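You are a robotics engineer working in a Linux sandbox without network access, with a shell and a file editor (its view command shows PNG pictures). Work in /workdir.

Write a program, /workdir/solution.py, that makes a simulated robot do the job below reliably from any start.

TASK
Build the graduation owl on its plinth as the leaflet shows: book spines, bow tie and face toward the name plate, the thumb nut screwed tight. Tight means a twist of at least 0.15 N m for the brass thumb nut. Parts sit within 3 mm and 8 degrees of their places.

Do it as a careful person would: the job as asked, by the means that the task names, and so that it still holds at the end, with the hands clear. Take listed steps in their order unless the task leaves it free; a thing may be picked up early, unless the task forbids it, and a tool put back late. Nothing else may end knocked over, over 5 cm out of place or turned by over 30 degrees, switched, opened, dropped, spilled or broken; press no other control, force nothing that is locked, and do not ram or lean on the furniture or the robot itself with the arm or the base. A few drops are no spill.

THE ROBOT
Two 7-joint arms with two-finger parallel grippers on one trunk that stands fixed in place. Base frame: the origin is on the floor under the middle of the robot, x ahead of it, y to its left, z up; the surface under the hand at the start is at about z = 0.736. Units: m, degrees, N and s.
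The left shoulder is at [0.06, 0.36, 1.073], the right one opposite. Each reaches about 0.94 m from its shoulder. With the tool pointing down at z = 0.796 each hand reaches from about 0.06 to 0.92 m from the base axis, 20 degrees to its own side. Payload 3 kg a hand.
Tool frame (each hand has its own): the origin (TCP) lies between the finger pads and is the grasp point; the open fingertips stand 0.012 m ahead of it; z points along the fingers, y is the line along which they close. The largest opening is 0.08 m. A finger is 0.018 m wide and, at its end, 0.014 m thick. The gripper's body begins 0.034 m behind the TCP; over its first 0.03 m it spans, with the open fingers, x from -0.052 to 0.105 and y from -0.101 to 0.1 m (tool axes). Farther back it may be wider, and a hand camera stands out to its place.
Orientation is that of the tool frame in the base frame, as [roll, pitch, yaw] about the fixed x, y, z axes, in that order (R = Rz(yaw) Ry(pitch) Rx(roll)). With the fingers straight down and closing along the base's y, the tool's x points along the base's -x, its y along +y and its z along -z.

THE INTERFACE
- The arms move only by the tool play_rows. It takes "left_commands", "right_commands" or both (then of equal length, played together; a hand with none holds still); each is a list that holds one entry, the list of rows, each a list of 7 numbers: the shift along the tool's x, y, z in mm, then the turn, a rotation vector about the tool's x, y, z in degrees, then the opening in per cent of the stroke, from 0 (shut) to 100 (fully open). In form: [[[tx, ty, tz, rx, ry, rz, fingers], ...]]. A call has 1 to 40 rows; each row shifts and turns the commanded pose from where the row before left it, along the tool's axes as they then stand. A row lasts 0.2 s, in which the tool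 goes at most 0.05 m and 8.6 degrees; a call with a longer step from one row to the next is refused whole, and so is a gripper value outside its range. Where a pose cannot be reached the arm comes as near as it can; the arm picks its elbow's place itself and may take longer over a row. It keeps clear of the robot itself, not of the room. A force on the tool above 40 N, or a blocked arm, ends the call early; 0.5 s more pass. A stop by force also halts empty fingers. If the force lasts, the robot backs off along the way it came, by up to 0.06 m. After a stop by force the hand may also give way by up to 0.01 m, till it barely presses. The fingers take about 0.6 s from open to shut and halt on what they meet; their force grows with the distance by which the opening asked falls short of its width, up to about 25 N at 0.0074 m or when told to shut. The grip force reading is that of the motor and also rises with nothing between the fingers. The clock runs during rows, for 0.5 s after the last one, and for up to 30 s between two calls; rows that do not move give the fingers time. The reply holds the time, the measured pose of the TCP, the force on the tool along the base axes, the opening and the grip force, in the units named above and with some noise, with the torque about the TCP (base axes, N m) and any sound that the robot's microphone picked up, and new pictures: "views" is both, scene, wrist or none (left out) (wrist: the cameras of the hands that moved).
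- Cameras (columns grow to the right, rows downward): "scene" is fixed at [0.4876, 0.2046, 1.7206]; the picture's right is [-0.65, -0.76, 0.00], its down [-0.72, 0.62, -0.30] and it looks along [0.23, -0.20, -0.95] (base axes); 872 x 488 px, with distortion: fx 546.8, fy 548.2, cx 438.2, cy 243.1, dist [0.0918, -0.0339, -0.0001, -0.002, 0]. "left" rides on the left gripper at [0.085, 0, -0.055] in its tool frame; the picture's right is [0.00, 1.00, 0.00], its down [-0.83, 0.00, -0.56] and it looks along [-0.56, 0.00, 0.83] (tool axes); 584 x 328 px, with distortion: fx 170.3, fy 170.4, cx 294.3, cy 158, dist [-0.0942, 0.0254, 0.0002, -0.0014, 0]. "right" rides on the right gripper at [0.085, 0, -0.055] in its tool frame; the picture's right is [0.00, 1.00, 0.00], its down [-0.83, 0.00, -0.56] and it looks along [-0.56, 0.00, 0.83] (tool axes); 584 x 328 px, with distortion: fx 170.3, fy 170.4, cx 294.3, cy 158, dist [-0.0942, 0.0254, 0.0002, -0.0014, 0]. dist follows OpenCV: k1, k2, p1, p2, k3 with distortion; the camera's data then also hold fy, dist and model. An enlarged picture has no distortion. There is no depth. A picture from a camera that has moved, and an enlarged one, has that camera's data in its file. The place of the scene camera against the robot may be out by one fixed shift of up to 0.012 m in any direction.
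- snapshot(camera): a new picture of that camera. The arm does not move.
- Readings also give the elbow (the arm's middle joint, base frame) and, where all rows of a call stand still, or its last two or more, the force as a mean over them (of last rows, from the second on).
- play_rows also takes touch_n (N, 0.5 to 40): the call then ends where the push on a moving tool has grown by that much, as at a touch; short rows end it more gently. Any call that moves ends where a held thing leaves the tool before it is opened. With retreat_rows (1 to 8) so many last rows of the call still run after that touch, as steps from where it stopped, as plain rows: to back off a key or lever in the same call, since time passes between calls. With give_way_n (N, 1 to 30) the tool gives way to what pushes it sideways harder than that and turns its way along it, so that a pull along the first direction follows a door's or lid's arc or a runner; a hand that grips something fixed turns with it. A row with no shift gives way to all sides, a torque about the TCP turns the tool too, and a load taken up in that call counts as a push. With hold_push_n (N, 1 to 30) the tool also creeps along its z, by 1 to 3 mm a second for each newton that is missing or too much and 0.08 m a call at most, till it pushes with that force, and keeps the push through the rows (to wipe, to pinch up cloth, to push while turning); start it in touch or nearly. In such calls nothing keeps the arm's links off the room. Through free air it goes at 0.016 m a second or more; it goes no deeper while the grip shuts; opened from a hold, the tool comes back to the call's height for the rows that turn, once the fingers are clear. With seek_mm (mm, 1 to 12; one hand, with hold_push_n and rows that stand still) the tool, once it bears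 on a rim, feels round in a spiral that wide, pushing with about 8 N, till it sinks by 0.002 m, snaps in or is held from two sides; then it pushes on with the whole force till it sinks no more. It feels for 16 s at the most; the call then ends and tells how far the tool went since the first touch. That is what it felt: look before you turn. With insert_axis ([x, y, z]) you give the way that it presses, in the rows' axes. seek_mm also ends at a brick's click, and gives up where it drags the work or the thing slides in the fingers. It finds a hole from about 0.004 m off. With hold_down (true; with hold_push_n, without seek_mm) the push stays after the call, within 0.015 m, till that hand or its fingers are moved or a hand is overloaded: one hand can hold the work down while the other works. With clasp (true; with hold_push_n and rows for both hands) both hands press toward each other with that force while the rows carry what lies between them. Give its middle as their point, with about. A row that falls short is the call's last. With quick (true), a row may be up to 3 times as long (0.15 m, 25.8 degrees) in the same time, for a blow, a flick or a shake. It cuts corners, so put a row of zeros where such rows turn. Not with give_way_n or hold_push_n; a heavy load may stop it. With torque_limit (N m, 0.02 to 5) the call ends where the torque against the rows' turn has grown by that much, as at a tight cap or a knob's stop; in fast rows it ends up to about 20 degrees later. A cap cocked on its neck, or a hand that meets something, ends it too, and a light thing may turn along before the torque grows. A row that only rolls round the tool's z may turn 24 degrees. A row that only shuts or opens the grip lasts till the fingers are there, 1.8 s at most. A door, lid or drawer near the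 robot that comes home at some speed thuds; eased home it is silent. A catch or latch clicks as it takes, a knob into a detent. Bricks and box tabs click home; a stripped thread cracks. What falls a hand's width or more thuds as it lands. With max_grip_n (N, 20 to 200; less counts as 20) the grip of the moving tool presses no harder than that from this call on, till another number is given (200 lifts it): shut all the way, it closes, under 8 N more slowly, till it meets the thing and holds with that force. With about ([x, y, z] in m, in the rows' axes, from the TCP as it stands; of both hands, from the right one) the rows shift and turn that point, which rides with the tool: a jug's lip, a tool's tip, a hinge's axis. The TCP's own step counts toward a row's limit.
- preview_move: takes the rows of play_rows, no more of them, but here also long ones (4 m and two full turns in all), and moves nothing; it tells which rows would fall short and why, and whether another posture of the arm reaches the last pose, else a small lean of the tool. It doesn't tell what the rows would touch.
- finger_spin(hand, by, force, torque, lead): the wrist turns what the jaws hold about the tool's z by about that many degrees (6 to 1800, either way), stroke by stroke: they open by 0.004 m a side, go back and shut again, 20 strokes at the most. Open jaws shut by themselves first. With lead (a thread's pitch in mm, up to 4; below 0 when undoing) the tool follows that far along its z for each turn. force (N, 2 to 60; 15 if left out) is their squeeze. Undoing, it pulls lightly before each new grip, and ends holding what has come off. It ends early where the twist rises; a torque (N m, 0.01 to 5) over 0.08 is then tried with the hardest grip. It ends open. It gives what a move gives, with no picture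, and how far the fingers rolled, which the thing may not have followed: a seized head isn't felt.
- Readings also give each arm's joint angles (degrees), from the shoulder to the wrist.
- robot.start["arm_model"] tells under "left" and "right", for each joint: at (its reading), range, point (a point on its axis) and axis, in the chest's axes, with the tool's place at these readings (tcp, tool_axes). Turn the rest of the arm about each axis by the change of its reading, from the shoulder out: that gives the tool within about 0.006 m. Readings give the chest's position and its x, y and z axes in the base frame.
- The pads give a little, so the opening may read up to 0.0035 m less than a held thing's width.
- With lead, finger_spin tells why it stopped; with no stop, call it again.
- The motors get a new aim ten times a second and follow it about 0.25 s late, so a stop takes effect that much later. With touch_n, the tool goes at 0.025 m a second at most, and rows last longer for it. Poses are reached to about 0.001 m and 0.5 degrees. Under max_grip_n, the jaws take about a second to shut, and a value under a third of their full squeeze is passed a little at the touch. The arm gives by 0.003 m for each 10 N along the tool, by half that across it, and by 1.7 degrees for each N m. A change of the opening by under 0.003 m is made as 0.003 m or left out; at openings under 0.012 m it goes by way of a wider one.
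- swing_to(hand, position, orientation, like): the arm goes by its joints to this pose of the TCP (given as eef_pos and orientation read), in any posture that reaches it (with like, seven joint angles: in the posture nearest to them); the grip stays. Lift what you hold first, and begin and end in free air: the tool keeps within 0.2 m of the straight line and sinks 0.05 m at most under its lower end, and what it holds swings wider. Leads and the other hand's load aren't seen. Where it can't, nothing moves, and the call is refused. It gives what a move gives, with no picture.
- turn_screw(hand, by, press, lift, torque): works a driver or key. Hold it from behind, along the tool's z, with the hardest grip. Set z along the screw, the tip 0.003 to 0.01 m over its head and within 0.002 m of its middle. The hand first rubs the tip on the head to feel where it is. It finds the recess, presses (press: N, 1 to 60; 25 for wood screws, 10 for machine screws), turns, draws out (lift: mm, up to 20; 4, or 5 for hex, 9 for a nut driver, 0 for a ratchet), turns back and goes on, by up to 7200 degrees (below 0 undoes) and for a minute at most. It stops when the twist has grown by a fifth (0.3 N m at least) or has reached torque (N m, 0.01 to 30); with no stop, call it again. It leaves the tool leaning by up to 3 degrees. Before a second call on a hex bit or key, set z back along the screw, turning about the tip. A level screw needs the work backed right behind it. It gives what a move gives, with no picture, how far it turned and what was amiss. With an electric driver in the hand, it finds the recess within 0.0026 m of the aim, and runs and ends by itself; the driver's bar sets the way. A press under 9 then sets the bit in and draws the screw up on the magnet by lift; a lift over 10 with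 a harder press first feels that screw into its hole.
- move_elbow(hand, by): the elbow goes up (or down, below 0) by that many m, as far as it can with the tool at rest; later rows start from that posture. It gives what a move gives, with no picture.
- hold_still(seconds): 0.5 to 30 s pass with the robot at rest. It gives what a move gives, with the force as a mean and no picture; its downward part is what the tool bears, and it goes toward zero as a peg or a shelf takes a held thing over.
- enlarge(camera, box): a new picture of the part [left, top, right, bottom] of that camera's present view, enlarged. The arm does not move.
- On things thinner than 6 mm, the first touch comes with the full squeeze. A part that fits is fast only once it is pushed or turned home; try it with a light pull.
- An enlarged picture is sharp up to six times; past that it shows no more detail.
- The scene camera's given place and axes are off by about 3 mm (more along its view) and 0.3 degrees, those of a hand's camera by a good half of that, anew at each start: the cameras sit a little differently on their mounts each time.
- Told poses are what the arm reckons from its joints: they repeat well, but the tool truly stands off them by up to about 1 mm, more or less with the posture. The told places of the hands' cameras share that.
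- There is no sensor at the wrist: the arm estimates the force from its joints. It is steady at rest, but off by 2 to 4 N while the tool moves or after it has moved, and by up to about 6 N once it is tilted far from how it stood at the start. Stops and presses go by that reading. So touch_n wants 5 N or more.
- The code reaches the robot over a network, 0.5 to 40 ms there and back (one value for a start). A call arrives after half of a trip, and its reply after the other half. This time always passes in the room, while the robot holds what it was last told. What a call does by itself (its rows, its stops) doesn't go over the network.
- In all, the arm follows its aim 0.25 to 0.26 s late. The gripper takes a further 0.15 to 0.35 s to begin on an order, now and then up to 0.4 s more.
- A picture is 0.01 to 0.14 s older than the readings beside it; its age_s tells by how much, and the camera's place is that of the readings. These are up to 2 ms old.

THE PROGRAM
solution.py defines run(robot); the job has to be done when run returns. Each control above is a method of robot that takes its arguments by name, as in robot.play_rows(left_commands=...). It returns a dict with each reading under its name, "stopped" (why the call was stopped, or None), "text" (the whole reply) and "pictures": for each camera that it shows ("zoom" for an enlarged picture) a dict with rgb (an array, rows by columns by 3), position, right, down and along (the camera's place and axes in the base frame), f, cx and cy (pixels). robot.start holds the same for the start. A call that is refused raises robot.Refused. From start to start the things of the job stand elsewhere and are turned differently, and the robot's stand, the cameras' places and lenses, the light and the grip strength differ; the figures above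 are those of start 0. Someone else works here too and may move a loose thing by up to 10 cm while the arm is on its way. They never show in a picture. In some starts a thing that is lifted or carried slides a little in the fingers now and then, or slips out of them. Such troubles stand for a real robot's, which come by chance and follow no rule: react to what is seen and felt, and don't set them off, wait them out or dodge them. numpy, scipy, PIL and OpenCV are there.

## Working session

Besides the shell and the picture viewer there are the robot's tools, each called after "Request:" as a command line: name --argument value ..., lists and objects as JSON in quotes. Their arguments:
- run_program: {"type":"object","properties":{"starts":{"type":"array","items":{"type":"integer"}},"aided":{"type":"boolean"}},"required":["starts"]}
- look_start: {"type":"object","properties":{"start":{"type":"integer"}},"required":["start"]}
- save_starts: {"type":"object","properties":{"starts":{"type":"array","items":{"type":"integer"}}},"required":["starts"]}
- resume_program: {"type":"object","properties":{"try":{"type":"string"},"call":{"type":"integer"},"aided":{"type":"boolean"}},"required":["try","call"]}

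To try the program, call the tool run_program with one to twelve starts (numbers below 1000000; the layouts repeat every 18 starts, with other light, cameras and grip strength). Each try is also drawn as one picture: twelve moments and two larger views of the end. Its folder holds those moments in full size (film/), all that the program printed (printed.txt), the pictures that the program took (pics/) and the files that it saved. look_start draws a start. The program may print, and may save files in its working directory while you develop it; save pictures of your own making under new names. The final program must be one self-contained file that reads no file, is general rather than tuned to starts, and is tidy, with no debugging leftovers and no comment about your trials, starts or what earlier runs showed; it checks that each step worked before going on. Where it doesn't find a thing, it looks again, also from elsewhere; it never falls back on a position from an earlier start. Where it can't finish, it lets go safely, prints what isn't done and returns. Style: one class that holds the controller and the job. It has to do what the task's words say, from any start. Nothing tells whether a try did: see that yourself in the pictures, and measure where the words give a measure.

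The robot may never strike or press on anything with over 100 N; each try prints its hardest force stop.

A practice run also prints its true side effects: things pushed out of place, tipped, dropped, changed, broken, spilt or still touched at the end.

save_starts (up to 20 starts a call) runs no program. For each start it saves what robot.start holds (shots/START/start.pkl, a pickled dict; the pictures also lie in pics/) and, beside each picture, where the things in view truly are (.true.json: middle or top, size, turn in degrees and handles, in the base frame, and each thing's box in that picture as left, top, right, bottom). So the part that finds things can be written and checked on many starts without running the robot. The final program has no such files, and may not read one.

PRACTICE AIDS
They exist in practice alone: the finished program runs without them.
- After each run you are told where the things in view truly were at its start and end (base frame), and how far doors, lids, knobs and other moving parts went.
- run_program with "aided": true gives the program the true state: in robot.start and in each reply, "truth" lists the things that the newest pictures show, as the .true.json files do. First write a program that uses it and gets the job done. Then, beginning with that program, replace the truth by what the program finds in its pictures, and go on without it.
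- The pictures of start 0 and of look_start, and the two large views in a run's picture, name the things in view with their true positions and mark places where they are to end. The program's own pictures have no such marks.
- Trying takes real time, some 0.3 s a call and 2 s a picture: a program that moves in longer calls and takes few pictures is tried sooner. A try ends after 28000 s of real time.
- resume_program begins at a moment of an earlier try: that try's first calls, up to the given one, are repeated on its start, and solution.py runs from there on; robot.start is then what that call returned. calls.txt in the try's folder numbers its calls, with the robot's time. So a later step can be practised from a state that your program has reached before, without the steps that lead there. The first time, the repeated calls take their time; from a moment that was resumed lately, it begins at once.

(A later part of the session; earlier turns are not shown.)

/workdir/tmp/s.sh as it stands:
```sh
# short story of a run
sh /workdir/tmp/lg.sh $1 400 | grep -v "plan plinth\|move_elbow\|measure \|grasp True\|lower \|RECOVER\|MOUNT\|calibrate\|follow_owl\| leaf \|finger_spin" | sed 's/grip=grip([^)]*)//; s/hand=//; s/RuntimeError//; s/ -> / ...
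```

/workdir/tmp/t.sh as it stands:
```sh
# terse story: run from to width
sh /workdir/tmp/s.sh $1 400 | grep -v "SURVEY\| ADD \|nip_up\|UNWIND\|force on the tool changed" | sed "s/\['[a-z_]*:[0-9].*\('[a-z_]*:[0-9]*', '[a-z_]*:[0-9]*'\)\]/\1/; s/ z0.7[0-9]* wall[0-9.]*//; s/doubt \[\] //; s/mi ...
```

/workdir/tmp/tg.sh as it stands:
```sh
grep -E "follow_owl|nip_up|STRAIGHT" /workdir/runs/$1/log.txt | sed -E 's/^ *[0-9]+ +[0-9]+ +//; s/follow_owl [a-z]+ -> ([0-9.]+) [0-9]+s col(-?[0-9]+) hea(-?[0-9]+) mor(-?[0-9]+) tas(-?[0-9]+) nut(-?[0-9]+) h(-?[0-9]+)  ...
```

```bash
cd /workdir; for s in 1011 1013 1016 1017; do sh tmp/tg.sh 044_start$s; done; sh tmp/t.sh 044_start1016 | grep -v "plan \|PUT_DOWN" | head -120
```

```text
o0,t-18(-18),n-84,h103 o0,t-19(-18),n16,h102 o0,t-19(-19),n-24,h102 o7,t-18(-19),n-104,h101 o1,t-18(-19),n-68,h100 o0,t-18(-18),n-108,h100 o1,t-18(-18),n118,h99 o0,t-18(-18),n78,h99 o0,t-18(-17),n-6,h99 o2,t-18(-17),n-42,h99 o0,t-18(-17),n19,h98 o0,t-18(-17),n-49,h98 o0,t-18(-18),n-88,h98 o2,t-19(-18),n35,h97 o0,t-19(-18),n30,h97 o0,t-19(-18),n30,h97 N0.29/0.00 o3,t-23(-19),n-17,h97 N0.15/0.00 o1,t-24(-21),n-64,h97 N0.26/0.00 o0,t-24(-21),n-109,h97 N0.18/0.00 o2,t-23(-19),n-153,h97 N0.26/0.00 o1,t-24(-18),n162,h97 N0.41/0.80 o4,t-24(-23),n127,h97 N0.38/1.20 o7,t-23(-18),n127,h97 

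o10,t-19(-19),n65,h101 o0,t-20(-20),n128,h101 o3,t-19(-19),n43,h99 o0,t-19(-19),n107,h99 o3,t-19(-19),n113,h98 o0,t-20(-20),n170,h97 o0,t-20(-20),n168,h97 o0,t-20(-20),n168,h97 N0.25/0.80 o1,t-26(-26),n118,h97 N0.24/0.00 o0,t-27(-28),n73,h97 N0.30/0.00 o2,t-28(-27),n29,h97 N0.27/0.00 o4,t-28(-27),n-12,h97 N0.33/0.00 o0,t-28(-27),n-50,h97 N0.23/0.80 o0,t-27(-28),n-79,h97 N0.52/1.20 o5,t-27(-27),n-98,h97 

o0,t-19(-19),n64,h102 o2,t-19(-19),n-21,h100 o0,t-19(-18),n-109,h99 o3,t-19(-18),n-146,h98 o3,t-19(-18),n150,h97 o1,t-20(-19),n82,h97 o0,t-20(-19),n76,h97 o0,t-20(-20),n76,h97 N0.37/0.20 o2,t-28(-29),n30,h97 N0.29/0.00 o7,t-30(-31),n-7,h97 N0.22/0.00 o0,t-28(-28),n-51,h97 N0.13/0.00 o1,t-28(-26),n-95,h96 N0.12/0.00 o0,t-28(-27),n-138,h96 N0.20/0.20 o1,t-30(-26),n-177,h96 N0.60/1.10 o16,t-29(-27),n174,h96 N0.66/1.20 o18,t-30(-27),n174,h96 

o2,t-19(-18),n43,h102 o2,t-19(-17),n-161,h101 o0,t-19(-18),n160,h101 o0,t-13(-13),n18,h101 o0,t-14(-13),n-21,h101 o7,t-14(-12),n-119,h99 o0,t-14(-13),n152,h98 o4,t-13(-12),n41,h98 o0,t-13(-13),n2,h98 o3,t-14(-12),n-4,h97 o0,t-14(-12),n-2,h97 o0,t-14(-13),n-2,h97 o0,t-13(-13),n149,h97 o0,t-19(-19),n2,h97 o0,t-19(-19),n-3,h97 o0,t-19(-19),n-3,h97 N0.18/0.00 o3,t-24(-22),n-48,h97 N0.17/0.00 o0,t-24(-22),n-91,h97 N0.24/0.00 o0,t-24(-22),n-135,h97 N0.20/1.60 o1,t-25(-22),n-160,h97 N0.33/0.00 o0,t-24(-22),n157,h97 N0.10/0.00 o0,t-24(-22),n112,h97 N0.34/1.60 o0,t-25(-23),n96,h97 N0.26/1.40 o0,t-24(-22),n96,h97 

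50 identify 21s doubt ['blue book'] #1 q1.35
55 examine red book #2 q1.50 (859.1,408.6,739.4 y-110.1 t0.0) err[0.1 0.6 -0.6 y-0 T0]
59 examine blue book #3 q1.60 (588.8,114.0,739.2 y70.7 t0.0) err[-0.2 0.0 -0.8 y-0 T0]
59 SHIFT_TO plinth ..
75 BRING_IN_REACH done [52, 22, 21, 21, 22, 30, 22, 19, 22, 31, 21]
94 INJECT DROP red book (718.0,118.1,958.6 y105.0 t0.2)
95 !! play_rows ['heard: thud'] 
97 RAISED ('the red book has slipped out of the hand') 'reach:1137', 'follow:1131'
138 identify 13s doubt ['red book'] missing ['wing'] #13 q1.37
143 examine red book None 
195 identify 14s doubt ['red book'] #14 q1.35
199 examine red book None 
242 identify 6s doubt ['red book'] #15 q1.37
247 examine red book None 
299 identify 7s doubt ['red book'] #16 q1.32
303 examine red book None 
303 RAISED ('the red book is not to be seen') ['add:1957', 'bring:1928']
347 identify 9s doubt ['red book'] #17 q1.37
352 examine red book None 
404 identify 8s doubt ['red book'] #18 q1.35
410 examine red book None 
451 identify 7s doubt ['red book'] #19 q1.38
456 examine red book None 
506 identify 7s doubt ['red book'] #20 q1.37
512 examine red book None 
512 RAISED ('the red book is not to be seen') ['add:1957', 'bring:1928']
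554 identify 7s doubt ['red book'] #21 q1.36
559 examine red book None 
609 identify 11s doubt ['red book'] #22 q1.34
613 examine red book None 
654 identify 7s doubt ['red book'] #23 q1.37
659 examine red book None 
711 identify 12s doubt ['red book'] #24 q1.34
715 examine red book None 
715 RAISED ('the red book is not to be seen') ['add:1957', 'bring:1928']
759 identify 8s doubt ['red book'] #25 q1.40
764 examine red book None 
816 identify 8s doubt ['red book'] #26 q1.36
820 examine red book None 
861 identify 9s doubt ['red book'] #27 q1.39
866 examine red book None 
918 identify 8s doubt ['red book'] #28 q1.32
922 examine red book None 
922 RAISED ('the red book is not to be seen') ['add:1957', 'bring:1928']
964 identify 7s doubt ['red book'] #29 q1.39
969 examine red book None 
1021 identify 7s doubt ['red book'] #30 q1.36
1027 examine red book None 
1068 identify 12s doubt ['red book'] #31 q1.36
1073 examine red book None 
1123 identify 7s doubt ['red book'] #32 q1.33
1127 examine red book None 
1127 RAISED ('the red book is not to be seen') ['add:1957', 'bring:1928']
1169 identify 7s doubt ['red book'] #33 q1.40
1174 examine red book None 
1224 identify 5s doubt ['red book'] #34 q1.37
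1228 examine red book None 
1273 identify 7s doubt ['red book'] #35 q1.32
1278 examine red book None 
1328 identify 8s doubt ['red book'] #36 q1.34
1332 examine red book None 
1332 RAISED ('the red book is not to be seen') ['add:1957', 'bring:1928']
1376 identify 7s doubt ['red book'] #37 q1.39
1380 examine red book None 
1429 identify 8s doubt ['red book'] #38 q1.37
1433 examine red book None 
1474 identify 8s doubt ['red book'] #39 q1.42
1480 examine red book None 
1529 identify 8s doubt ['red book'] #40 q1.35
1533 examine red book None 
1533 RAISED ('the red book is not to be seen') ['add:1957', 'bring:1928']
1575 identify 8s doubt ['red book'] #41 q1.38
1581 examine red book None 
1630 identify 7s doubt ['red book'] #42 q1.35
1635 examine red book None 
1677 identify 7s doubt ['red book'] #43 q1.37
1683 examine red book None 
1734 identify 8s doubt ['red book'] #44 q1.34
1739 examine red book None 
1739 RAISED ('the red book is not to be seen') ['add:1957', 'bring:1928']
1782 identify 7s doubt ['red book'] #45 q1.40
1788 examine red book None 
1837 identify 7s doubt ['red book'] #46 q1.35
1841 examine red book None 
1882 identify 7s doubt ['red book'] #47 q1.38
1889 examine red book #48 q1.01 (654.2,113.4,749.0 y93.8 t1.4) err[7.3 0.6 -1.0 y1 T22]
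1889 CLEAR_WAY .. red book ..
1889 SHIFT_TO blue book ..
1955 grasp False #65 q1.78 moved [0.8 -0.3 1. -0.1 2. 0.2] (830.1,89.2,956.3 y105.0 t2.4) err[0.2 -0.1 0.3 y-0 T3] op53.5
2021 grasp False #83 q1.39 moved [-9.6 -0.2 9.3 -0.8 -0.4 1.3] (665.3,359.5,746.6 y-102.2 t0.4) err[-0.8 0.4 0.6 y-0 T0] op51.9
2037 SHIFT_TO plinth ..
2053 BRING_IN_REACH done [141, 78, 85, 79, 87, 92, 95, 93, 107, 88, 86]
2065 grasp False #95 q1.63 moved [0.4 0.8 -0.7 0.2 -0. 0.2] (738.8,-72.3,761.0 y175.0 t0.7) err[0.7 -0.1 0.3 y0 T1] op34.4
2070 grasp False #97 q1.52 moved [2.3 -0.6 0.7 0.5 4.7 -0.6] (571.9,27.2,788.9 y83.9 t4.8) err[-0.7 0.4 -0.3 y-0 T5] op34.4
2097 grasp False #104 q1.55 moved [0.9 -0.1 -0.8 0.3 -0.1 0.6] (653.4,254.2,855.1 y75.1 t0.7) err[-0.6 -0.3 0.4 y0 T2] op34.9
2106 BRING_IN_REACH done [59, 62, 59, 62, 71, 62, 60, 64, 85, 59, 69]
2106 FISH_OUT second wing
2113 !! play_rows ['stopped in row 1 (left hand): the force on the tool passed its limit at 40 N ] 
2113 follow FAILED left (623.1,66.0,757.2 y73.2 t146.1) aim  [1.0, 0.4, 0.1]
2114 RAISED ('the fingers did not close on the second wing as they should') ['fish_out:2009', 'pick:1692']
2115 !! play_rows ['stopped in row 5 (left hand): the held thing left the tool] 
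2115 RAISED ('the second wing has slipped out of the hand') ['recover:1915', 'follow:1131']
2157 identify 5s doubt ['second wing'] #110 q1.33
2161 examine second wing #111 q1.53 (617.2,37.3,743.5 y128.9 t90.0) err[0.1 0.5 -0.7 y-34 T90]
2161 FISH_OUT second wing
2173 SET_ASIDE
2220 identify 4s doubt ['second wing'] #115 q1.24
2225 examine second wing #116 q1.58 (652.3,344.6,748.3 y-126.1 t72.5) err[0.3 0.2 -0.7 y-0 T73]
2225 FISH_OUT second wing
2236 SET_ASIDE
2283 identify 4s doubt ['second wing'] #120 q1.29
2288 examine second wing #121 q1.33 (576.4,141.8,748.0 y121.5 t77.3) err[-0.5 0.2 -0.5 y-1 T78]
2288 FISH_OUT second wing
2299 grasp False #124 q1.58 moved [-0.4 0.7 -1.6 -1. -1. 0.4] (576.8,141.8,769.0 y121.0 t77.4) err[-0.0 -0.1 0.5 y-0 T78] op49.1
2299 SET_ASIDE
2348 identify 4s doubt ['second wing'] #125 q1.28
2352 examine second wing #126 q1.36 (678.3,62.4,742.8 y-45.8 t65.5) err[-0.4 0.7 -0.7 y-1 T67]
2378 SHIFT_TO plinth ..
2394 BRING_IN_REACH done [183, 31, 28, 28, 30, 155, 33, 30, 39, 30, 148]
2433 grasp False #149 q1.15 moved [0.7 -0.1 -1.3 0.2 -0.1 -0.1] (879.3,242.7,761.7 y-25.4 t0.1) err[-0.0 -0.2 0.7 y-0 T0] op54.5
```

```bash
cd /workdir; cat src/a_geom.py src/b_view.py
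```

```text
"""Builds the graduation owl on its plinth.

Every thing is a union of painted convex solids. The hand cameras find the things by
their colours and measure them by their edges; a planner picks grips, with regrips where
they are needed; each part is measured in the hand, set down and checked in its place.
Poses are 4 x 4 matrices in metres; shapes are written in millimetres, angles in degrees.
"""
import itertools
from collections import Counter
from contextlib import suppress
from functools import lru_cache
from types import SimpleNamespace as Record

import cv2
import numpy as np
from numpy.linalg import inv, norm
from scipy import ndimage
from scipy.spatial import ConvexHull
from scipy.spatial.transform import Rotation

MM = 1e-3
X, Y, Z = np.eye(3)
HANDS = ("left", "right")
POST, SLOT = 197, 17  # height of the post; a wing's slot from the body's middle
TAB, BRIDGE = -15.5, 43.6  # a wing's tab from its plate; height of the underside of its bridge

# Hue and its spread, least and most saturation, least and most brightness (the table's is 1).
COLOURS = {
    "red": (1, 9, 0.28, 1, 0.1, 9), "green": (136, 18, 0.16, 0.8, 0.1, 9),
    "blue": (213, 8, 0.28, 0.9, 0.1, 9), "pages": (40, 14, 0.12, 0.33, 0.15, 9),
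    "indigo": (233, 10, 0.21, 0.6, 0.08, 9), "belly": (229, 14, 0.1, 0.24, 0.4, 9),
    "orange": (31, 7, 0.5, 0.9, 0.2, 9), "eye": (27, 16, 0.1, 0.5, 0.05, 9),
    "tan": (26, 6, 0.24, 0.55, 0.2, 9), "white": (40, 999, 0, 0.13, 0.6, 9),
    "black": (0, 999, 0, 0.22, 0.14, 0.7), "brass": (40, 8, 0.5, 1, 0.08, 9),
    "yellow": (43, 10, 0.48, 1, 0.2, 9), "brown": (20, 8, 0.17, 0.58, 0.12, 0.95),
    "plate": (41, 7, 0.35, 0.9, 0.12, 9), "wood": (31, 6, 0.28, 0.66, 0.3, 9),
    "pad": (0, 999, 0, 0.3, 0, 0.45), "steel": (0, 999, 0, 0.15, 0.45, 9),
    "table": (0, 999, 0, 0.1, 0.5, 9), "hole": (0, 1, 9, 9, 9, 9), "any": (0, 1, 9, 9, 9, 9),
}
PAINT = {name: number for number, name in enumerate(COLOURS)}
PALETTE = np.array(list(COLOURS.values()), np.float32)
GLARE = PALETTE * np.float32([1, 1.4, 0.5, 1, 0.5, 1.6])  # the same, allowing for sheen and shade close up
GLARE[PAINT["black"], 4:] = 0, 9  # black may be pitch dark, or shine as brightly as the table


# ---------------------------------------------------------------- poses

def shift(x=0.0, y=0.0, z=0.0):
    pose = np.eye(4)
    pose[:3, 3] = x, y, z
    return pose


def at(x=0.0, y=0.0, z=0.0):
    """A shift in millimetres."""
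    return shift(x * MM, y * MM, z * MM)


def turn(axis, degrees=1.0):
    pose = np.eye(4)
    pose[:3, :3] = cv2.Rodrigues(np.radians(degrees) * np.asarray(axis, float))[0]
    return pose


def rotvec(pose):
    return Rotation.from_matrix(pose[..., :3, :3]).as_rotvec(degrees=True)


def gap(a, b):
    """Distance and angle between two poses."""
    cosine = ((a[..., :3, :3] * b[..., :3, :3]).sum((-1, -2)) - 1) / 2
    return (norm(a[..., :3, 3] - b[..., :3, 3], axis=-1),
            np.degrees(np.arccos(np.clip(cosine, -1, 1))))


def near(a, b, distance, degrees):
    way, angle = gap(a, b)
    return (way < distance) & (angle < degrees)


def blend(a, b, share):
    pose = a @ turn(rotvec(inv(a) @ b), share)
    pose[:3, 3] += share * (b[:3, 3] - a[:3, 3])
    return pose


def placed(pose, points):
    return points @ np.swapaxes(pose[..., :3, :3], -1, -2) + pose[..., None, :3, 3]


def unit(vectors):
    return vectors / np.sqrt(dot(vectors, vectors) + 1e-24)[..., None]


def dot(a, b):
    return np.einsum("...i,...i", a, b)


def cross(a, b, ahead=np.array([1, 2, 0])):
    return (a * b.take(ahead, -1) - a.take(ahead, -1) * b).take(ahead, -1)


def level(pose):
    """The nearest upright pose."""
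    return shift(*pose[:3, 3]) @ turn(Z, np.degrees(np.arctan2(pose[1, 0], pose[0, 0])))


# ---------------------------------------------------------------- shapes

def box(x, y, z):
    """Corners of a box; each side is a half width or a (low, high) pair."""
    return np.array(list(itertools.product(*[s if np.ndim(s) else (-s, s) for s in (x, y, z)])), float)


def lathe(profile, sides=24):
    """Points of a solid of revolution about z, from (radius, height) pairs."""
    angles = np.arange(sides) * 2 * np.pi / sides
    return np.array([(r * np.cos(a), r * np.sin(a), z) for r, z in profile for a in angles])


def solid(paint, points, pitch=1.5):
    """A convex solid: its planes, points all over its skin and, every pitch (0: none), a point on
    its edges with the edge's direction and the normals of the faces that meet there."""
    points = np.asarray(points, float) * MM
    hull = ConvexHull(points)
    faces, rim = hull.equations, []
    for face, (corners, neighbours) in enumerate(zip(hull.simplices, hull.neighbors)):
        for k, other in enumerate(neighbours):
            if pitch and other > face and faces[face, :3] @ faces[other, :3] < 0.9999:
                a, b = points[np.delete(corners, k)]
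                count = int(round(norm(b - a) / (pitch * MM)))
                rim += [(a + (b - a) * (i + 0.5) / count, unit(b - a), faces[face, :3], faces[other, :3])
                        for i in range(count)]
    skin, spacing = [], np.clip(np.ptp(points, axis=0).max() / 25, 2.5 * MM, 7 * MM)
    for corners in points[hull.simplices]:
        count = int(norm(corners - np.roll(corners, 1, 0), axis=1).max() / spacing) + 1
        i, j = np.tril_indices(count + 1)
        skin.append(np.c_[count - i, i - j, j] @ corners / count)
    planes = faces[np.unique(faces.round(5) + 0.0, axis=0, return_index=True)[1]]
    return Record(paint=PAINT[paint], corners=points[hull.vertices], planes=planes,
                  rim=np.reshape(rim, (-1, 4, 3)), skin=np.vstack(skin), volume=hull.volume)


def shape(*solids):
    corners = np.vstack([s.corners for s in solids])
    middle = (corners.min(0) + corners.max(0)) / 2
    return Record(solids=solids, corners=corners[ConvexHull(corners).vertices], middle=middle,
                  radius=norm(corners - middle, axis=1).max(),
                  planes=np.vstack([s.planes for s in solids]).astype(np.float32),
                  ends=np.cumsum([0] + [len(s.planes) for s in solids]),
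                  rim=np.vstack([s.rim for s in solids]), skin=np.vstack([s.skin for s in solids]))


def bore(height):
    """The square hole for the post, drawn as a plug."""
    return solid("hole", box(5.33, 5.33, (-0.05, height + 0.05)), 0.7)


def book_shape(paint, x, y):
    return shape(solid(paint, box(x, y, (14, 16))), solid(paint, box(x, y, (0, 2)), 4),
                 solid(paint, box(x, (-y, 2.7 - y), (2, 14))),
                 solid("pages", box(x - 1.5, (2.7 - y, y - 1.5), (2, 14)), 0), bore(16))


def body_shape():
    profile = [(20.5, 0), (24.9, 7), (26.8, 16), (27.5, 26), (26.3, 40), (23.1, 52)]
    radii, heights = np.transpose(profile)
    x, z = (lathe([(1, 0), (0.7, 0), (0.35, 0)], 16)[:, :2] * (18.8, 21.6) + (0, 26)).T
    belly = np.c_[x, -np.sqrt((np.interp(z, heights, radii) + 0.7) ** 2 - x ** 2), z]
    return shape(solid("indigo", lathe(profile, 32), 2), solid("belly", belly, 4), bore(52),
                 *[solid("orange", box(4.5, (-27, -18), (0, 5)) + 8.5 * side * X, 0) for side in (1, -1)],
                 *[solid("hole", box(1.8, 5.3, (50, 52.05)) + SLOT * side * X, 0.7) for side in (1, -1)])


def head_shape():
    profile = [(19, 0), (25.2, 6), (27.4, 14), (27.5, 24), (26, 33), (20.1, 40)]
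    eye = lathe([(11.5, -21), (11.5, -28.3)], 16)[:, [0, 2, 1]] + 22 * Z
    return shape(solid("indigo", lathe(profile, 32), 2), bore(40),
                 *[solid("eye", placed(turn(Z, 24 * side), eye), 3) for side in (1, -1)],
                 solid("orange", [(-4, -26, 15), (4, -26, 15), (0, -26, 8), (0, -34, 12)], 0))


def wing_shape():
    half = np.array([(2.1, 0.2), (11.9, 10.4), (17.9, 29.4), (13.5, 44.6), (10.5, 46.5)])
    outline = np.vstack([half, half * (-1, 1)])
    bevel = (outline - (0, 23)) * (0.953, 0.964) + (0, 23)
    plate = [(side * x, y, z) for side in (1, -1) for x, edge in ((2.6, outline), (3.4, bevel)) for y, z in edge]
    tab = np.vstack([box(1.5, 5, (32.6, BRIDGE)), box(0.9, 4.4, (29.5, 29.5))]) + TAB * X
    return shape(solid("tan", plate, 1), solid("tan", box((TAB - 1.5, -3.4), 5, (BRIDGE, 46.3)), 0.7),
                 solid("tan", tab, 0.7))


def collar_shape():
    loop = np.vstack([box((2.9, 2.9), (-27.5, -23.7), (3.9, 8.1)), box((14, 14), (-27.5, -23.7), (0, 12))])
    return shape(solid("red", box(2.9, (-28.4, -13.3), (3.4, 8.6))), bore(12),
                 solid("white", lathe([(13.6, 0), (13.6, 12)], 32)),
                 *[solid("red", loop * (side, 1, 1)) for side in (1, -1)])


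def board_shape():
    return shape(solid("black", box(27.9, 27.9, (12, 16))), solid("black", lathe([(18.5, 0), (18.5, 12)]), 3),
                 bore(16))


def tassel_shape():
    return shape(solid("brass", lathe([(10.4, 0), (10.4, 6)]), 1),
                 solid("any", lathe([(3.5, -0.05), (3.5, 6.05)], 16), 1),
                 solid("yellow", lathe([(2, 10), (2, 43)], 12)[:, [2, 1, 0]] + 3 * Z),
                 solid("yellow", lathe([(3, -5), (5.1, 3), (1.5, 5.5)], 12) + 46.5 * X, 3),
                 solid("yellow", lathe([(5.1, -26), (5.5, -9), (3, -5)], 12) + 46.5 * X, 3))


def nut_shape():
    return shape(solid("brass", lathe([(12.45, 0), (12.45, 10.9), (8.95, 14.9)]), 1),
                 solid("hole", lathe([(3.1, -0.05), (3.1, 10)], 16), 0.7))


def plinth_shape():
    return shape(solid("brown", box(54.7, 42.1, (0, 14)), 3), solid("plate", box(30, (-43, -42), (1.5, 12)), 0),
                 solid("any", box(5, 5, (14, 176)), 3),
                 solid("any", np.vstack([box(5, 5, (176, 176)), box(2.8, 2.8, (180, 180))]), 1),
                 solid("brass", lathe([(2.95, 180), (2.95, 195.6), (2, POST)], 16), 0.7))


def stand_shape():
    towers = [np.array((SLOT * side, -30, 0)) for side in (1, -1)]
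    return shape(solid("wood", box(37.3, 64.6, (0, 8.5)), 3), solid("wood", box(22.5, (-41.8, -18.2), (8.5, 40)), 3),
                 solid("wood", lathe([(8.9, 8.5), (8.9, 46)], 16) + (-20, 35, 0), 3),
                 *[solid("wood", box(5.95, 9.4, (40, 58)) + tower, 1) for tower in towers],
                 *[solid("any", box(2.9, 6.3, (57, 58.05)) + tower, 1) for tower in towers])


def leaflet_shape():
    return shape(solid("any", np.vstack([box(210, (0, 2), (0, 0)), box(210, (143, 145), (262, 262))]), 0))


@lru_cache(None)
def hand_shape(opening):
    """The gripper with its camera in the tool's axes, for an opening in millimetres."""
    y = opening / 2
    pad = box(9.5, (y, y + 14.5), (-6.5, 12))
    finger = np.vstack([box(10.5, (y + 8, y + 16), (-6, -6)), box(10.5, (y + 12, y + 26), (-34, -22))])
    pieces = [piece * (1, side, 1) for piece in (pad, finger) for side in (1, -1)] + [
        np.vstack([box(18, 102, (-34, -34)), box(29, 106, (-111, -100))]), box((-52, -28), 17, (-82, -46)),
        [(x, s, -z) for x, z in ((75, 63), (96, 51.5), (111, 70), (91, 83)) for s in (-14, 14)],
        np.vstack([box((25, 25), 6, (-104, -91)), box((80, 80), 6, (-82, -71))]),
        lathe([(46, -111), (58, -165), (56, -265)], 12), box(22, (-95, -40), (-150, -112))]
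    return shape(*[solid("any", piece, 0) for piece in pieces])


@lru_cache(None)
def fingers_shape(opening):
    """As much of the gripper as its own camera sees."""
    return shape(*hand_shape(opening).solids[:5])


def pad_shape(opening):
    """The faces of the two fingertips that the hand's camera sees, by which it is calibrated."""
    y = opening / 2
    form = shape(*[solid(paint, box((0, 9.8), (y + a, y + b), (-6.4, 9.1)) * (1, side, 1), 0.5)
                   for side in (1, -1) for paint, a, b in (("pad", 0, 9.3), ("steel", 9.3, 14.2))])
    x, across, z = form.rim[:, 0].T / MM
    form.rim = form.rim[(x > 9.7) & (abs(across) > y + 2) & (z > -5)]
    return form


def matter(form):
    """The solids of a shape that are no holes, the largest first."""
    return sorted((piece for piece in form.solids if piece.paint < PAINT["hole"]), key=lambda piece: -piece.volume)


def centre_of(form):
    return np.average([piece.corners.mean(0) for piece in matter(form)], 0, [piece.volume for piece in matter(form)])


def toppled(form, ups):
    """Which way is up, in a shape's axes, once it has fallen over from each of some attitudes."""
    corners = form.corners - centre_of(form)
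    for _ in range(200):
        foot = corners[(ups @ corners.T).argmin(1)]
        ups = unit(ups + 0.03 * unit(foot - ups * dot(foot, ups)[:, None]))
    return ups


def resting_poses(form, symmetric):
    """The different ways in which a shape can lie on a table at height zero, the upright one first."""
    centre, faces = centre_of(form), ConvexHull(form.corners).equations
    height = -(faces @ np.r_[centre, 1])
    feet = centre + faces[:, :3] * height[:, None]
    stable = (feet @ faces[:, :3].T + faces[:, 3]).max(1) < 1e-6
    downs = [-Z]
    for down in faces[stable][np.argsort(height[stable]), :3]:
        if max(np.dot(downs, down)) < 0.9 and not (symmetric and min(abs(np.dot(downs, Z) - down[2])) < 0.01):
            downs.append(down)
    poses = [turn(unit(cross(down, -Z) + 1e-6 * Y), np.degrees(np.arccos(-down[2]))) for down in downs]
    return [shift(z=-placed(pose, form.corners)[:, 2].min()) @ pose for pose in poses]


def cast(things, origin, rays):
    """Casts rays at (shape, pose) pairs: how far each gets, in its own length, and the paint
    (-1: nothing) and the normal that it meets."""
    reach = np.full(len(rays), np.inf)
    paint, normal = np.full(len(rays), -1), np.zeros((len(rays), 3))
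    for form, pose in things:
        start, ways = (origin - pose[:3, 3]) @ pose[:3, :3], rays @ pose[:3, :3]
        along = unit(ways) @ (form.middle - start)
        close = np.flatnonzero(norm(form.middle - start) ** 2 - along ** 2 < form.radius ** 2)
        if not len(close):
            continue
        slope = form.planes[:, :3] @ ways[close].T.astype(np.float32) + np.float32(1e-12)
        meet = -(form.planes @ np.r_[start, 1]).astype(np.float32)[:, None] / slope
        enter, leave = np.where(slope < 0, meet, 0), np.where(slope < 0, np.inf, meet)
        for piece, a, b in zip(form.solids, form.ends, form.ends[1:]):
            first = enter[a:b].max(0)
            hit = np.flatnonzero((first > 0) & (first < leave[a:b].min(0)) & (first < reach[close]))
            reach[close[hit]], paint[close[hit]] = first[hit], piece.paint
            normal[close[hit]] = piece.planes[enter[a:b, hit].argmax(0), :3] @ pose[:3, :3].T
    return reach, paint, normal


SHAPES = {
    "leaflet": leaflet_shape(), "plinth": plinth_shape(), "stand": stand_shape(),
    "red book": book_shape("red", 42, 27.9), "green book": book_shape("green", 38, 26.9),
    "blue book": book_shape("blue", 34, 25.9), "body": body_shape(), "head": head_shape(),
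    "mortarboard": board_shape(), "tassel": tassel_shape(), "nut": nut_shape(),
    "collar": collar_shape(), "wing": wing_shape(),
}
SHAPES["second wing"] = SHAPES["wing"]
FIXTURES = ("leaflet", "plinth", "stand")
LOOK_ALIKE = {"plinth": 180, "red book": 180, "green book": 180, "blue book": 180, "body": 180, "head": 90}
SYMMETRY = {"mortarboard": 90, "nut": 15}
RESTS = {name: [np.eye(4)] if name in FIXTURES else resting_poses(form, name in SYMMETRY)
         for name, form in SHAPES.items()}
PEG = at(-20, 35, 46)  # the tassel's place on the stand

CELL = 2.5 * MM
GRID = np.dstack(np.mgrid[0.35:1.15:CELL, -0.65:0.8:CELL])
FAINT, FOUND, SURE = 0.55, 0.75, 1.05  # grades of a fit


# ---------------------------------------------------------------- pictures

def lens(picture, rays):
    """Pixels of a camera's whole, distorted picture for rays in the camera's axes."""
    x, y = rays[..., 0] / rays[..., 2], rays[..., 1] / rays[..., 2]
    k1, k2, p1, p2, k3 = picture.get("dist", np.zeros(5))
    r2 = x * x + y * y
    radial = 1 + r2 * (k1 + r2 * (k2 + r2 * k3))
    x, y = (x * radial + 2 * p1 * x * y + p2 * (r2 + 2 * x * x),
            y * radial + 2 * p2 * x * y + p1 * (r2 + 2 * y * y))
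    return np.stack([picture["f"] * x + picture["cx"], picture.get("fy", picture["f"]) * y + picture["cy"]], -1)


def sample(image, pixels):
    """Values of an image at an array of pixel positions; zero outside of it."""
    grid = pixels.reshape(-1, pixels.shape[-2], 2).astype(np.float32)
    return cv2.remap(image, grid, None, cv2.INTER_LINEAR).reshape(pixels.shape[:-1] + image.shape[2:])


def unclipped(rgb):
    """Gives back some of their red to warm colours that are overexposed."""
    red, green, blue = np.moveaxis(np.float32(rgb), -1, 0)
    clipped = (red > max(215, 0.93 * np.percentile(red, 99.9))) & (green > 1.07 * blue)
    return np.dstack([np.maximum(red, clipped * (green + 0.85 * (green - blue))), green, blue])


def panorama(whole, tiles=()):
    """A camera's whole picture without distortion, sharpened by enlarged tiles of it."""
    f = 360 if tiles else 170
    size, centre = (int(3.9 * f), int(1.75 * f)), np.array([1.95, 0.98]) * f
    v, u = np.mgrid[:size[1], :size[0]].astype(np.float32)
    rays = np.stack([u - centre[0], v - centre[1], np.full_like(u, f)], -1).astype(np.float32)
    plain = unclipped(sample(whole["rgb"], lens(whole, rays)))
    total, weight = plain * 1e-3, np.full(u.shape, 1e-3, np.float32)
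    for tile in tiles:
        scale = f / tile["f"]
        warp = np.c_[np.eye(2) * scale, centre - scale * np.array([tile["cx"], tile["cy"]])]
        rgb = cv2.warpAffine(unclipped(tile["rgb"]), warp, size, borderMode=cv2.BORDER_REPLICATE)
        share = cv2.warpAffine(np.outer(*map(np.bartlett, tile["rgb"].shape[:2])).astype(np.float32), warp, size)
        fair = (share[::4, ::4] > 0) & (rgb[::4, ::4].max(-1) < 245)
        if fair.any():
            gain = np.median((plain[::4, ::4][fair] + 1) / (rgb[::4, ::4][fair] + np.float32(1)), axis=0)
            total += rgb * (share[..., None] * gain)
            weight += share
    return dict(whole, rgb=total / weight[..., None], f=f, cx=centre[0], cy=centre[1])


def make_view(picture, offset=0.0, screens=(), tint=None, palette=PALETTE):
    """A picture without distortion, scaled so that the grey of the table is 1. offset corrects the
    camera's place, screens are (shape, pose) pairs in front of it, tint is its usual colour cast."""
    rgb = np.asarray(picture["rgb"], np.float32)
    some = cv2.blur(rgb, (3, 3))[::4, ::4].reshape(-1, 3) + 1
    chroma = np.log(some[:, ::2] / some[:, 1:2])
    usable = (some.min(1) > 45) & (some.max(1) < 250)
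    windows = (0.25, 0.15, 0.1, 0.06, 0.06) if tint is None else (0.08, 0.06)
    tint, grey = np.array([-0.03, 0.03]) if tint is None else tint, 190
    for window in windows:
        plain = usable & (norm(chroma - tint, axis=1) < window)
        if plain.mean() > 0.03:
            tint, grey = np.median(chroma[plain], axis=0), np.median(some[plain, 1])
    white = np.float32(grey * np.exp([tint[0], 0, tint[1]]))
    return Record(rgb=rgb / white, tint=tint, position=np.add(picture["position"], offset), f=picture["f"],
                  axes=np.array([picture[k] for k in ("right", "down", "along")]),
                  centre=np.array([picture["cx"], picture["cy"]]), size=np.array(rgb.shape[1::-1]),
                  screens=list(screens), palette=palette, maps={})


def project(view, points):
    local = (points - view.position) @ view.axes.T
    return local[..., :2] / np.maximum(local[..., 2:], 1e-3) * view.f + view.centre


def rays_at(view, pixels):
    return np.c_[(pixels - view.centre) / view.f, np.ones(len(pixels))] @ view.axes


def within(view, pixels, margin=1):
    return ((pixels > margin) & (pixels < view.size - 1 - margin)).all(-1)
```

```bash
cd /workdir; cat src/c_see.py src/d_find.py
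```

```text
def likeness(rgb, limits):
    """How well colours agree with a paint's limits, from 0 to 1."""
    middle, spread, pale, rich, dark, bright = np.moveaxis(limits, -1, 0)
    veil = np.float32(0.1) * (dark == 0)[..., None]  # in the pitch dark, colour is only grain
    hue, saturation, value = np.moveaxis(cv2.cvtColor(rgb + veil, cv2.COLOR_RGB2HSV), -1, 0)
    slack = np.minimum.reduce([1.2 - abs((hue - middle + 180) % 360 - 180) / spread,
                               (saturation - pale) / (0.01 + 0.25 * pale) + (pale == 0),
                               (rich - saturation) / (0.03 + 0.12 * rich) + (rich == 1),
                               (value - dark) / (0.03 + 0.2 * dark), (bright - value) / (0.2 * bright)])
    return np.clip(0.5 + slack, 0, 1)


def painted(view, paint, pixels):
    """The likeness of a paint at some pixels of a view."""
    if paint not in view.maps:
        like, light = likeness(view.rgb, view.palette[paint]), view.rgb[..., 1]
        if paint == PAINT["brass"]:  # a glint or a sheen counts neither for nor against
            like = np.maximum(like, 0.5 * (light > 1.25))
        if paint == PAINT["black"]:
            like = np.minimum(like, 1 - 0.5 * (light > 0.7))
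        view.maps[paint] = np.uint8(255 * like)
    return sample(view.maps[paint], pixels) / np.float32(255)


def unscreened(view, pixels):
    """1 for pixels at which a view shows the room, 0 where it shows nothing or the robot's own hand."""
    if "open" not in view.maps:
        mask = (view.rgb.max(-1) > 0).astype(np.uint8)
        for form, pose in view.screens:
            for piece in form.solids:
                outline = np.clip(project(view, placed(pose, piece.corners)), -1e4, 1e4)
                cv2.fillConvexPoly(mask, cv2.convexHull(outline.astype(np.int32)), 0)
        view.maps["open"] = cv2.erode(mask, np.ones((5, 5)))
    return np.float32(sample(view.maps["open"], pixels))


# ---------------------------------------------------------------- finding and measuring

def colour_score(form, pose, view, moves=np.zeros((1, 3)), others=(), cells=26):
    """Compares a shape's paints with a view, at each of some small moves. Gives the area that
    agrees less the area that does not, for each move, and the area in sight."""
    middle = placed(pose, form.middle[None])
    depth = (middle[0] - view.position) @ view.axes[2]
    if depth < 0.03:
        return np.zeros(len(moves)), 0.0
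    outline = np.clip(project(view, placed(pose, form.corners)), -0.2 * view.size, 1.2 * view.size)
    cell = max(np.sqrt(np.prod(np.ptp(outline, axis=0))) / cells, 0.7)
    low, high = outline.min(0) - 2.5 * cell, outline.max(0) + 3 * cell
    pixels = np.stack(np.meshgrid(*[np.arange(a, b, cell) for a, b in zip(low, high)]), -1)
    rays = rays_at(view, pixels.reshape(-1, 2))
    reach, paint, _ = cast([(form, pose)], view.position, rays)
    clear = cast(others, view.position, rays)[0] >= reach
    paint, clear = paint.reshape(pixels.shape[:2]), clear.reshape(pixels.shape[:2])
    around = ndimage.binary_dilation(paint >= 0, iterations=3) & ~ndimage.binary_dilation(paint >= 0)
    slides = (project(view, middle + moves) - project(view, middle))[:, None]
    main, score, area = form.solids[0].paint, np.zeros(len(moves)), 0.0
    for colour in np.unique(paint):
        chosen = clear & (around if colour < 0 else paint == colour)
        if colour == PAINT["any"] or not chosen.any():
            continue
        spots = pixels[chosen] + slides
        seen = unscreened(view, spots)
        if colour < 0:
            score -= (seen * np.maximum(2 * painted(view, main, spots) - 1, 0)).sum(1) * (paint >= 0).sum() / around.sum()
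            continue
        seen *= 0.3 if colour == PAINT["white"] else 1  # the table passes for white as well
        area += seen.sum(1).mean()
        if colour == PAINT["hole"]:
            score += 2 * (seen * (1 - 2 * painted(view, main, spots))).sum(1)
        else:
            score += (seen * (2 * painted(view, colour, spots) - 1)).sum(1)
    size = (cell / view.f) ** 2 * depth ** 3 / norm(middle[0] - view.position)
    return score * size, area * size


def agreement(form, pose, views, others=(), cells=26):
    """colour_score summed over views."""
    pairs = [colour_score(form, pose, view, others=others, cells=cells) for view in views]
    return sum(score[0] for score, _ in pairs), sum(area for _, area in pairs) + 1e-9


def sweep(form, poses, views, span, others=()):
    """Slides each pose over the table to where the colours agree best; best first."""
    steps = np.linspace(-span, span, 11)
    moves = np.array([(x, y, 0) for x in steps for y in steps])
    found, areas = [], []
    for pose in poses:
        pairs = [colour_score(form, pose, view, moves, others, 18) for view in views]
        score = sum(s for s, _ in pairs)
        areas.append(sum(a for _, a in pairs))
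        found.append((score.max(), shift(*moves[score.argmax()]) @ pose))
    return sorted(((s / (np.mean(areas) + 1e-9), p) for s, p in found), key=lambda pair: -pair[0])


def visible_edges(form, pose, view, others, most=350):
    """Points on those edges of a shape that a view should show, their normals in the picture
    and the paints on their two sides."""
    points = placed(pose, form.rim[:, 0])
    along, first, second = (form.rim[:, k] @ pose[:3, :3].T for k in (1, 2, 3))
    rays = unit(points - view.position)
    a, b = dot(first, rays), dot(second, rays)
    shown = (a * b < 0) | ((dot(first, second) < 0.8) & (np.maximum(a, b) < -0.05))
    keep = np.flatnonzero(shown & within(view, project(view, points), 4))
    keep = keep[::len(keep) // most + 1]
    points, along = points[keep], along[keep]
    pixels = project(view, points)
    across = unit(project(view, points + along * MM) - pixels)[:, ::-1] * (1, -1)
    depth = (points - view.position) @ view.axes[2]
    aside = across * (view.f * MM / depth)[:, None]
    rays = rays_at(view, np.vstack([pixels - 0.25 * aside, pixels + 0.25 * aside, pixels]))
    reach, paint, normal = (np.split(v, 3) for v in cast([(form, pose)], view.position, rays))
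    rays = rays_at(view, np.vstack([pixels - 1.2 * aside, pixels + 1.2 * aside]))
    front, behind = (np.split(v, 2) for v in cast([*others, *view.screens], view.position, rays)[:2])
    step = abs(np.minimum(reach[0], 9) - np.minimum(reach[1], 9)) > 2.5 * MM
    keep = ((reach[2] > depth - 0.4 * MM) & (np.minimum(*front) > depth - 4 * MM)
            & ((paint[0] != paint[1]) | (dot(normal[0], normal[1]) < 0.9) | step))
    wooden = (np.array(paint[:2]) < 0) & (np.array(behind) == PAINT["wood"])  # much like a wing in colour
    return points[keep], across[keep], *np.where(wooden, behind, paint[:2])[:, keep]


def edge_marks(form, pose, view, others, reach):
    """Looks across each visible edge for steps in the picture. Gives, a row for each point:
    how the point moves with the pose, where the steps lie (both in pixels), how well each
    step suits the edge, the pixels to a metre and the error to expect in pixels."""
    points, across, before, after = visible_edges(form, pose, view, others)
    if len(points) < 6:
        return None
    local = (points - view.position) @ view.axes.T
    scale, pixels = view.f / local[:, 2], project(view, points)
    half = int(min(reach * np.median(scale), 60)) + 7
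    line = pixels[:, None] + np.arange(-half, half + 1)[:, None] * across[:, None]
    sideways = across[:, None, ::-1] * (1, -1)
    rgb = sum(sample(view.rgb, line + k * sideways) for k in (-1.5, 0, 1.5)) / 3
    smooth = ndimage.gaussian_filter1d(rgb, 1.0, axis=1)
    slope = ndimage.gaussian_filter1d(rgb, 1.0, axis=1, order=1)
    steep, contrast = norm(slope, axis=-1), norm(slope / (smooth + 0.15), axis=-1)
    known = [((p >= 0) & (p < PAINT["hole"]))[:, None] for p in (before, after)]
    first, second = (likeness(rgb, view.palette[paint, None]) for paint in (before, after))
    suits = ((0.25 + 0.75 * np.where(known[0], first, 1 - second)[:, :-6])
             * (0.25 + 0.75 * np.where(known[1], second, 1 - first)[:, 6:]))
    darkening = slope[:, 3:-3].sum(-1) < 0
    for paint, like, darker in ((before, first[:, :-6], ~darkening), (after, second[:, 6:], darkening)):
        suits = np.maximum(suits, (paint == PAINT["black"])[:, None] * like * darker)
    left, mid, right = steep[:, 2:-4], steep[:, 3:-3], steep[:, 4:-2]
    crisp = contrast[:, 3:-3] ** 2 / (contrast[:, 3:-3] ** 2 + 0.05 ** 2)
    worth = suits * crisp * (mid > left) * (mid >= right) * within(view, line[:, 3:-3], 3)
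    where = np.arange(3 - half, half - 2) + np.clip((right - left) / (4 * mid - 2 * left - 2 * right + 1e-9), -1, 1)
    best = np.argsort(-worth, axis=1)[:, :4]
    push = scale[:, None] * np.c_[across, -dot(across, local[:, :2]) / local[:, 2]] @ view.axes
    lever = cross(points - placed(pose, form.middle[None]), push)
    noise = np.sqrt(0.8 ** 2 + (0.002 * view.f) ** 2 + (0.2 * MM * scale) ** 2)
    return np.c_[push, lever], np.take_along_axis(where, best, 1), np.take_along_axis(worth, best, 1), scale, noise


def fit(form, pose, views, slack, others=(), reach=4 * MM, frame=np.eye(4)):
    """Moves a shape till its edges lie on those of the views. slack is how far it is expected to
    be off: along (mm) and about (degrees) the frame's axes. Gives the pose and the share of
    the edges that were found."""
    start, share, axes = pose, 0.0, np.kron(np.eye(2), frame[:3, :3])
    stiffness = axes / np.r_[np.multiply(slack[:3], MM), np.radians(slack[3:])] ** 2 @ axes.T
    for reach in (reach, max(reach / 2.5, 1.2 * MM), 0.8 * MM):
        marks = [m for m in (edge_marks(form, pose, view, others, reach) for view in views) if m]
        if not marks:
            return pose, 0.0
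        rates, where, worth, scale, noise = (np.concatenate(column) for column in zip(*marks))
        middle = placed(pose, form.middle[None])[0]
        off = np.r_[middle - placed(start, form.middle[None])[0], np.radians(rotvec(pose @ inv(start)))]
        step = np.zeros(6)
        for width in np.geomspace(0.6 * reach, 0.1 * MM, 10):
            blur = np.hypot(noise, width * scale)
            odds = worth * np.exp(-0.5 * ((where - (rates @ step)[:, None]) / blur[:, None]) ** 2)
            total = odds.sum(1) + 1e-9
            weight = total / (total + 0.3) / (blur * noise) * min(1, 40 * len(marks) / len(scale))
            step = np.linalg.solve(rates.T * weight @ rates + stiffness,
                                   rates.T @ (weight * dot(odds, where) / total) - stiffness @ off)
        pose = shift(*(middle + step[:3])) @ turn(np.degrees(step[3:])) @ shift(*-middle) @ pose
        share = odds.max(1).mean()
    return pose, share


def settle(name, pose, table):
    """The resting pose that a measured pose is close to, else that pose itself."""
    form = SHAPES[name]
    up = max((pose[:3, :3] @ rest[2, :3] for rest in RESTS[name]), key=lambda axis: axis[2])
    middle = placed(pose, form.middle[None])[0]
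    flat = shift(*middle) @ turn(cross(up, Z), np.degrees(1)) @ shift(*-middle) @ pose
    over = placed(flat, form.corners)[:, 2].min() - table
    return shift(z=-over) @ flat if up[2] > 0.997 and abs(over) < 3 * MM else pose


def grade(form, pose, views, others, slack, reach=4 * MM, frame=np.eye(4)):
    """Fits a pose and rates it by its edges and its colours: about 1 to 1.7 for the real thing."""
    pose, share = fit(form, pose, views, slack, others, reach, frame)
    score, area = agreement(form, pose, views, others)
    return 1.5 * share + 0.6 * score / area, pose


def locate(name, guesses, views, others, span, form=None):
    """The best fit of a thing among rough guesses that may be off by span, and its grade."""
    form, tried, starts = form or SHAPES[name], [], []
    slack = (8, 8, 3, 12, 12, 20) if "wing" in name else (8, 8, 2, 1, 1, 20)
    ranked = sweep(form, guesses, views, span, others)
    for score, pose in ranked:
        if len(tried) < 6 and score > max(ranked[0][0] - 0.3, -0.3) and not any(near(pose, p, 1, 20) for p in starts):
            starts.append(pose)
            tried.append(grade(form, pose, views, others, slack, max(5 * MM, form.radius / 16)))
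    quality, pose = max(tried, key=lambda pair: pair[0], default=(-1, guesses[0]))
    if quality > 0.5 and name in LOOK_ALIKE:
        return grade(form, facing(name, form, pose, views, others)[0], views, others, slack)
    return quality, pose


def facing(name, form, pose, views, others):
    """Of the turns in which a thing looks much alike, the one that the views favour, and the
    area in square millimetres by which they do."""
    poses = [pose @ turn(Z, angle) for angle in range(0, 360, LOOK_ALIKE[name])]
    scores = [agreement(form, p, views, others, 70)[0] for p in poses]
    return poses[int(np.argmax(scores))], np.diff(sorted(scores))[-1] / MM ** 2


def ground_map(views, paint, height, stride=1):
    """For each view and each cell of the table, the likeness of a paint at that height, and
    whether the view shows the cell."""
    points = np.dstack([GRID[::stride, ::stride], np.full(GRID[::stride, ::stride].shape[:2], height)])
    pixels = [project(view, points) for view in views]
    return (np.array([painted(view, paint, p) for view, p in zip(views, pixels)]),
            np.array([unscreened(view, p) for view, p in zip(views, pixels)]))


def consensus(views, paint, height, stride=1):
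    like, seen = ground_map(views, paint, height, stride)
    return ((like * seen).sum(0) / np.maximum(seen.sum(0), min(2, len(views)))) ** 3


def table_height(views):
    """The height at which the views agree on the books, made exact by their edges."""
    books = [name for name in SHAPES if "book" in name]
    heights = np.arange(0.66, 0.84, 0.004)
    overlap = [sum(consensus(views, SHAPES[name].solids[0].paint, z, 2).sum() for name in books) for z in heights]
    rough, found = map_table(views, heights[np.argmax(overlap)] - 14 * MM), []
    for name in books:
        quality, pose = search(name, SHAPES[name], views, rough, {}, RESTS[name][:1])
        if quality > 0.5:
            quality, pose = grade(SHAPES[name], pose, views, (), (8, 8, 15, 0.2, 0.2, 5), 6 * MM)
            found += [pose[2, 3]] * bool(quality > FOUND)
    return float(np.median(found)) if found else None


def map_table(views, height):
    """The table's height and maps of it: what some view shows in its grey, what is bare table,
    what is bulky or lies off the table, and what is covered but has table before and beside it."""
    like, seen = ground_map(views, PAINT["table"], height)
    clear = (like * seen).max(0)
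    bulky = cv2.morphologyEx(np.uint8(clear < 0.5), cv2.MORPH_OPEN, np.ones((44, 44)))
    bulky = ndimage.binary_fill_holes(cv2.morphologyEx(bulky, cv2.MORPH_CLOSE, np.ones((44, 44))))
    patches = ndimage.label(widen(np.uint8(clear < 0.5), 12 * MM) == 0)[0]
    bare = widen(np.uint8(patches == 1 + np.bincount(patches.ravel(), minlength=2)[1:].argmax()), 12 * MM)
    covered = np.maximum.accumulate(bare, 0) & np.maximum.accumulate(bare[:, ::-1], 1)[:, ::-1] & ~bare
    return Record(z=height, clear=clear, bare=bare > 0, bulky=widen(np.uint8(bulky), 8 * MM) > 0,
                  covered=covered > 0)


def search(name, form, views, table, known, rests):
    """Looks for a thing all over the table, away from the known things."""
    seed = form.solids[0]
    centre = seed.corners.mean(0)
    radius = norm((seed.corners - centre)[:, :2], axis=1).max() / CELL
    like = consensus(views, seed.paint, table.z + np.median([placed(r, centre[None])[0, 2] for r in rests]))
    like[table.bulky] = 0
    if form is not SHAPES[name]:  # the plinth, hidden under its parts
        like = 1 - table.clear
    others = [(SHAPES[other], pose) for other, pose in known.items()]
    like[widen(relief(others, below=table.z + 20 * MM), 10 * MM) > 0] = 0
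    y, x = np.ogrid[-40:41, -40:41]
    ring = (abs(np.hypot(x, y) - radius - 4) < 2).astype(np.float32)
    merit = (ndimage.gaussian_filter(like, 0.4 * radius) - cv2.filter2D(like, -1, ring / ring.sum())) \
        * cv2.filter2D(table.clear, -1, ring / ring.sum()) ** 2
    peaks = np.argwhere((merit == ndimage.maximum_filter(merit, 15)) & (merit > 0.02))
    best = (-1, None)
    for i, j in sorted(peaks, key=lambda peak: -merit[tuple(peak)])[:4]:
        closest = best_views(views, np.r_[GRID[i, j], table.z + 15 * MM])
        quality, pose = locate(name, turned_about(name, GRID[i, j], table.z, rests), closest, others, 11 * MM, form)
        middle = placed(pose, form.middle[None])
        if quality > best[0] and all(norm(placed(p, f.middle[None]) - middle) > 15 * MM for f, p in others):
            best = quality, pose
        if best[0] > SURE:
            break
    return best


def best_views(views, point, count=3):
    """The nearest views that show a point."""
    showing = [view for view in views if unscreened(view, project(view, point + box(1, 1, 1) * 15 * MM)).mean() > 0.7]
    return sorted(showing, key=lambda view: norm(view.position - point))[:count] or views[:1]


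def turned_about(name, place, table, rests):
    """Poses of a thing in all its turns, with its main piece over a place on the table."""
    centre = SHAPES[name].solids[0].corners.mean(0)
    poses = [turn(Z, yaw) @ rest for rest in rests
             for yaw in range(0, SYMMETRY.get(name, 360) if abs(rest[2, 2]) > 0.99 else 360, 15)]
    return [shift(*(place - placed(pose, centre[None])[0, :2]), table) @ pose for pose in poses]


def find_leaflet(views, table):
    """The leaflet at the back of the table, by the bright line along its foot, and the share of that line that shows."""
    pixels = [project(view, np.dstack([GRID, np.full(GRID.shape[:2], table.z + 4 * MM)])) for view in views]
    seen = np.array([unscreened(view, p) for view, p in zip(views, pixels)])
    light = (seen * [sample(view.rgb, p).min(-1) for view, p in zip(views, pixels)]).sum(0) / (seen.sum(0) + 1e-3)
    step = np.clip((np.roll(light, -2, 0) - np.roll(light, 2, 0)) / 0.12, 0, 1)
    step *= np.roll(table.bare, 5, 0) & (GRID[..., 0] > GRID[..., 0].mean())
    found = []
    for yaw in range(-110, -69):
        along, across, _ = np.moveaxis(np.dstack(np.mgrid[-40:41, -100:101, :1][..., 0]) @ turn(Z, yaw)[:3, :3], -1, 0)
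        foot = np.clip(1 - abs(across), 0, 1) * np.where(abs(along) * CELL < 0.21, 1, -1) * CELL / 0.42
        match = cv2.filter2D(step, -1, foot, borderType=cv2.BORDER_CONSTANT)
        place = GRID[np.unravel_index(match.argmax(), match.shape)]
        found.append((match.max(), shift(*place, table.z) @ turn(Z, yaw)))
    return max(found, key=lambda pair: pair[0])


def widen(heights, margin):
    size = 2 * int(round(margin / CELL)) + 1
    return cv2.dilate(heights, cv2.getStructuringElement(cv2.MORPH_ELLIPSE, (size, size)))


def relief(things, below=np.inf):
    """The height of (shape, pose) pairs over each cell of the table's grid; 0 where there is none."""
    heights = np.zeros(GRID.shape[:2], np.float32)
    pieces = [placed(pose, piece.corners) for form, pose in things for piece in form.solids]
    for corners in sorted(pieces, key=lambda c: c[:, 2].max()):
        if corners[:, 2].min() < below:
            cells = np.round((corners[:, 1::-1] - GRID[0, 0, ::-1]) / CELL * 16).astype(np.int32)
            cv2.fillConvexPoly(heights, cv2.convexHull(cells), float(corners[:, 2].max()), shift=4)
    return heights
```

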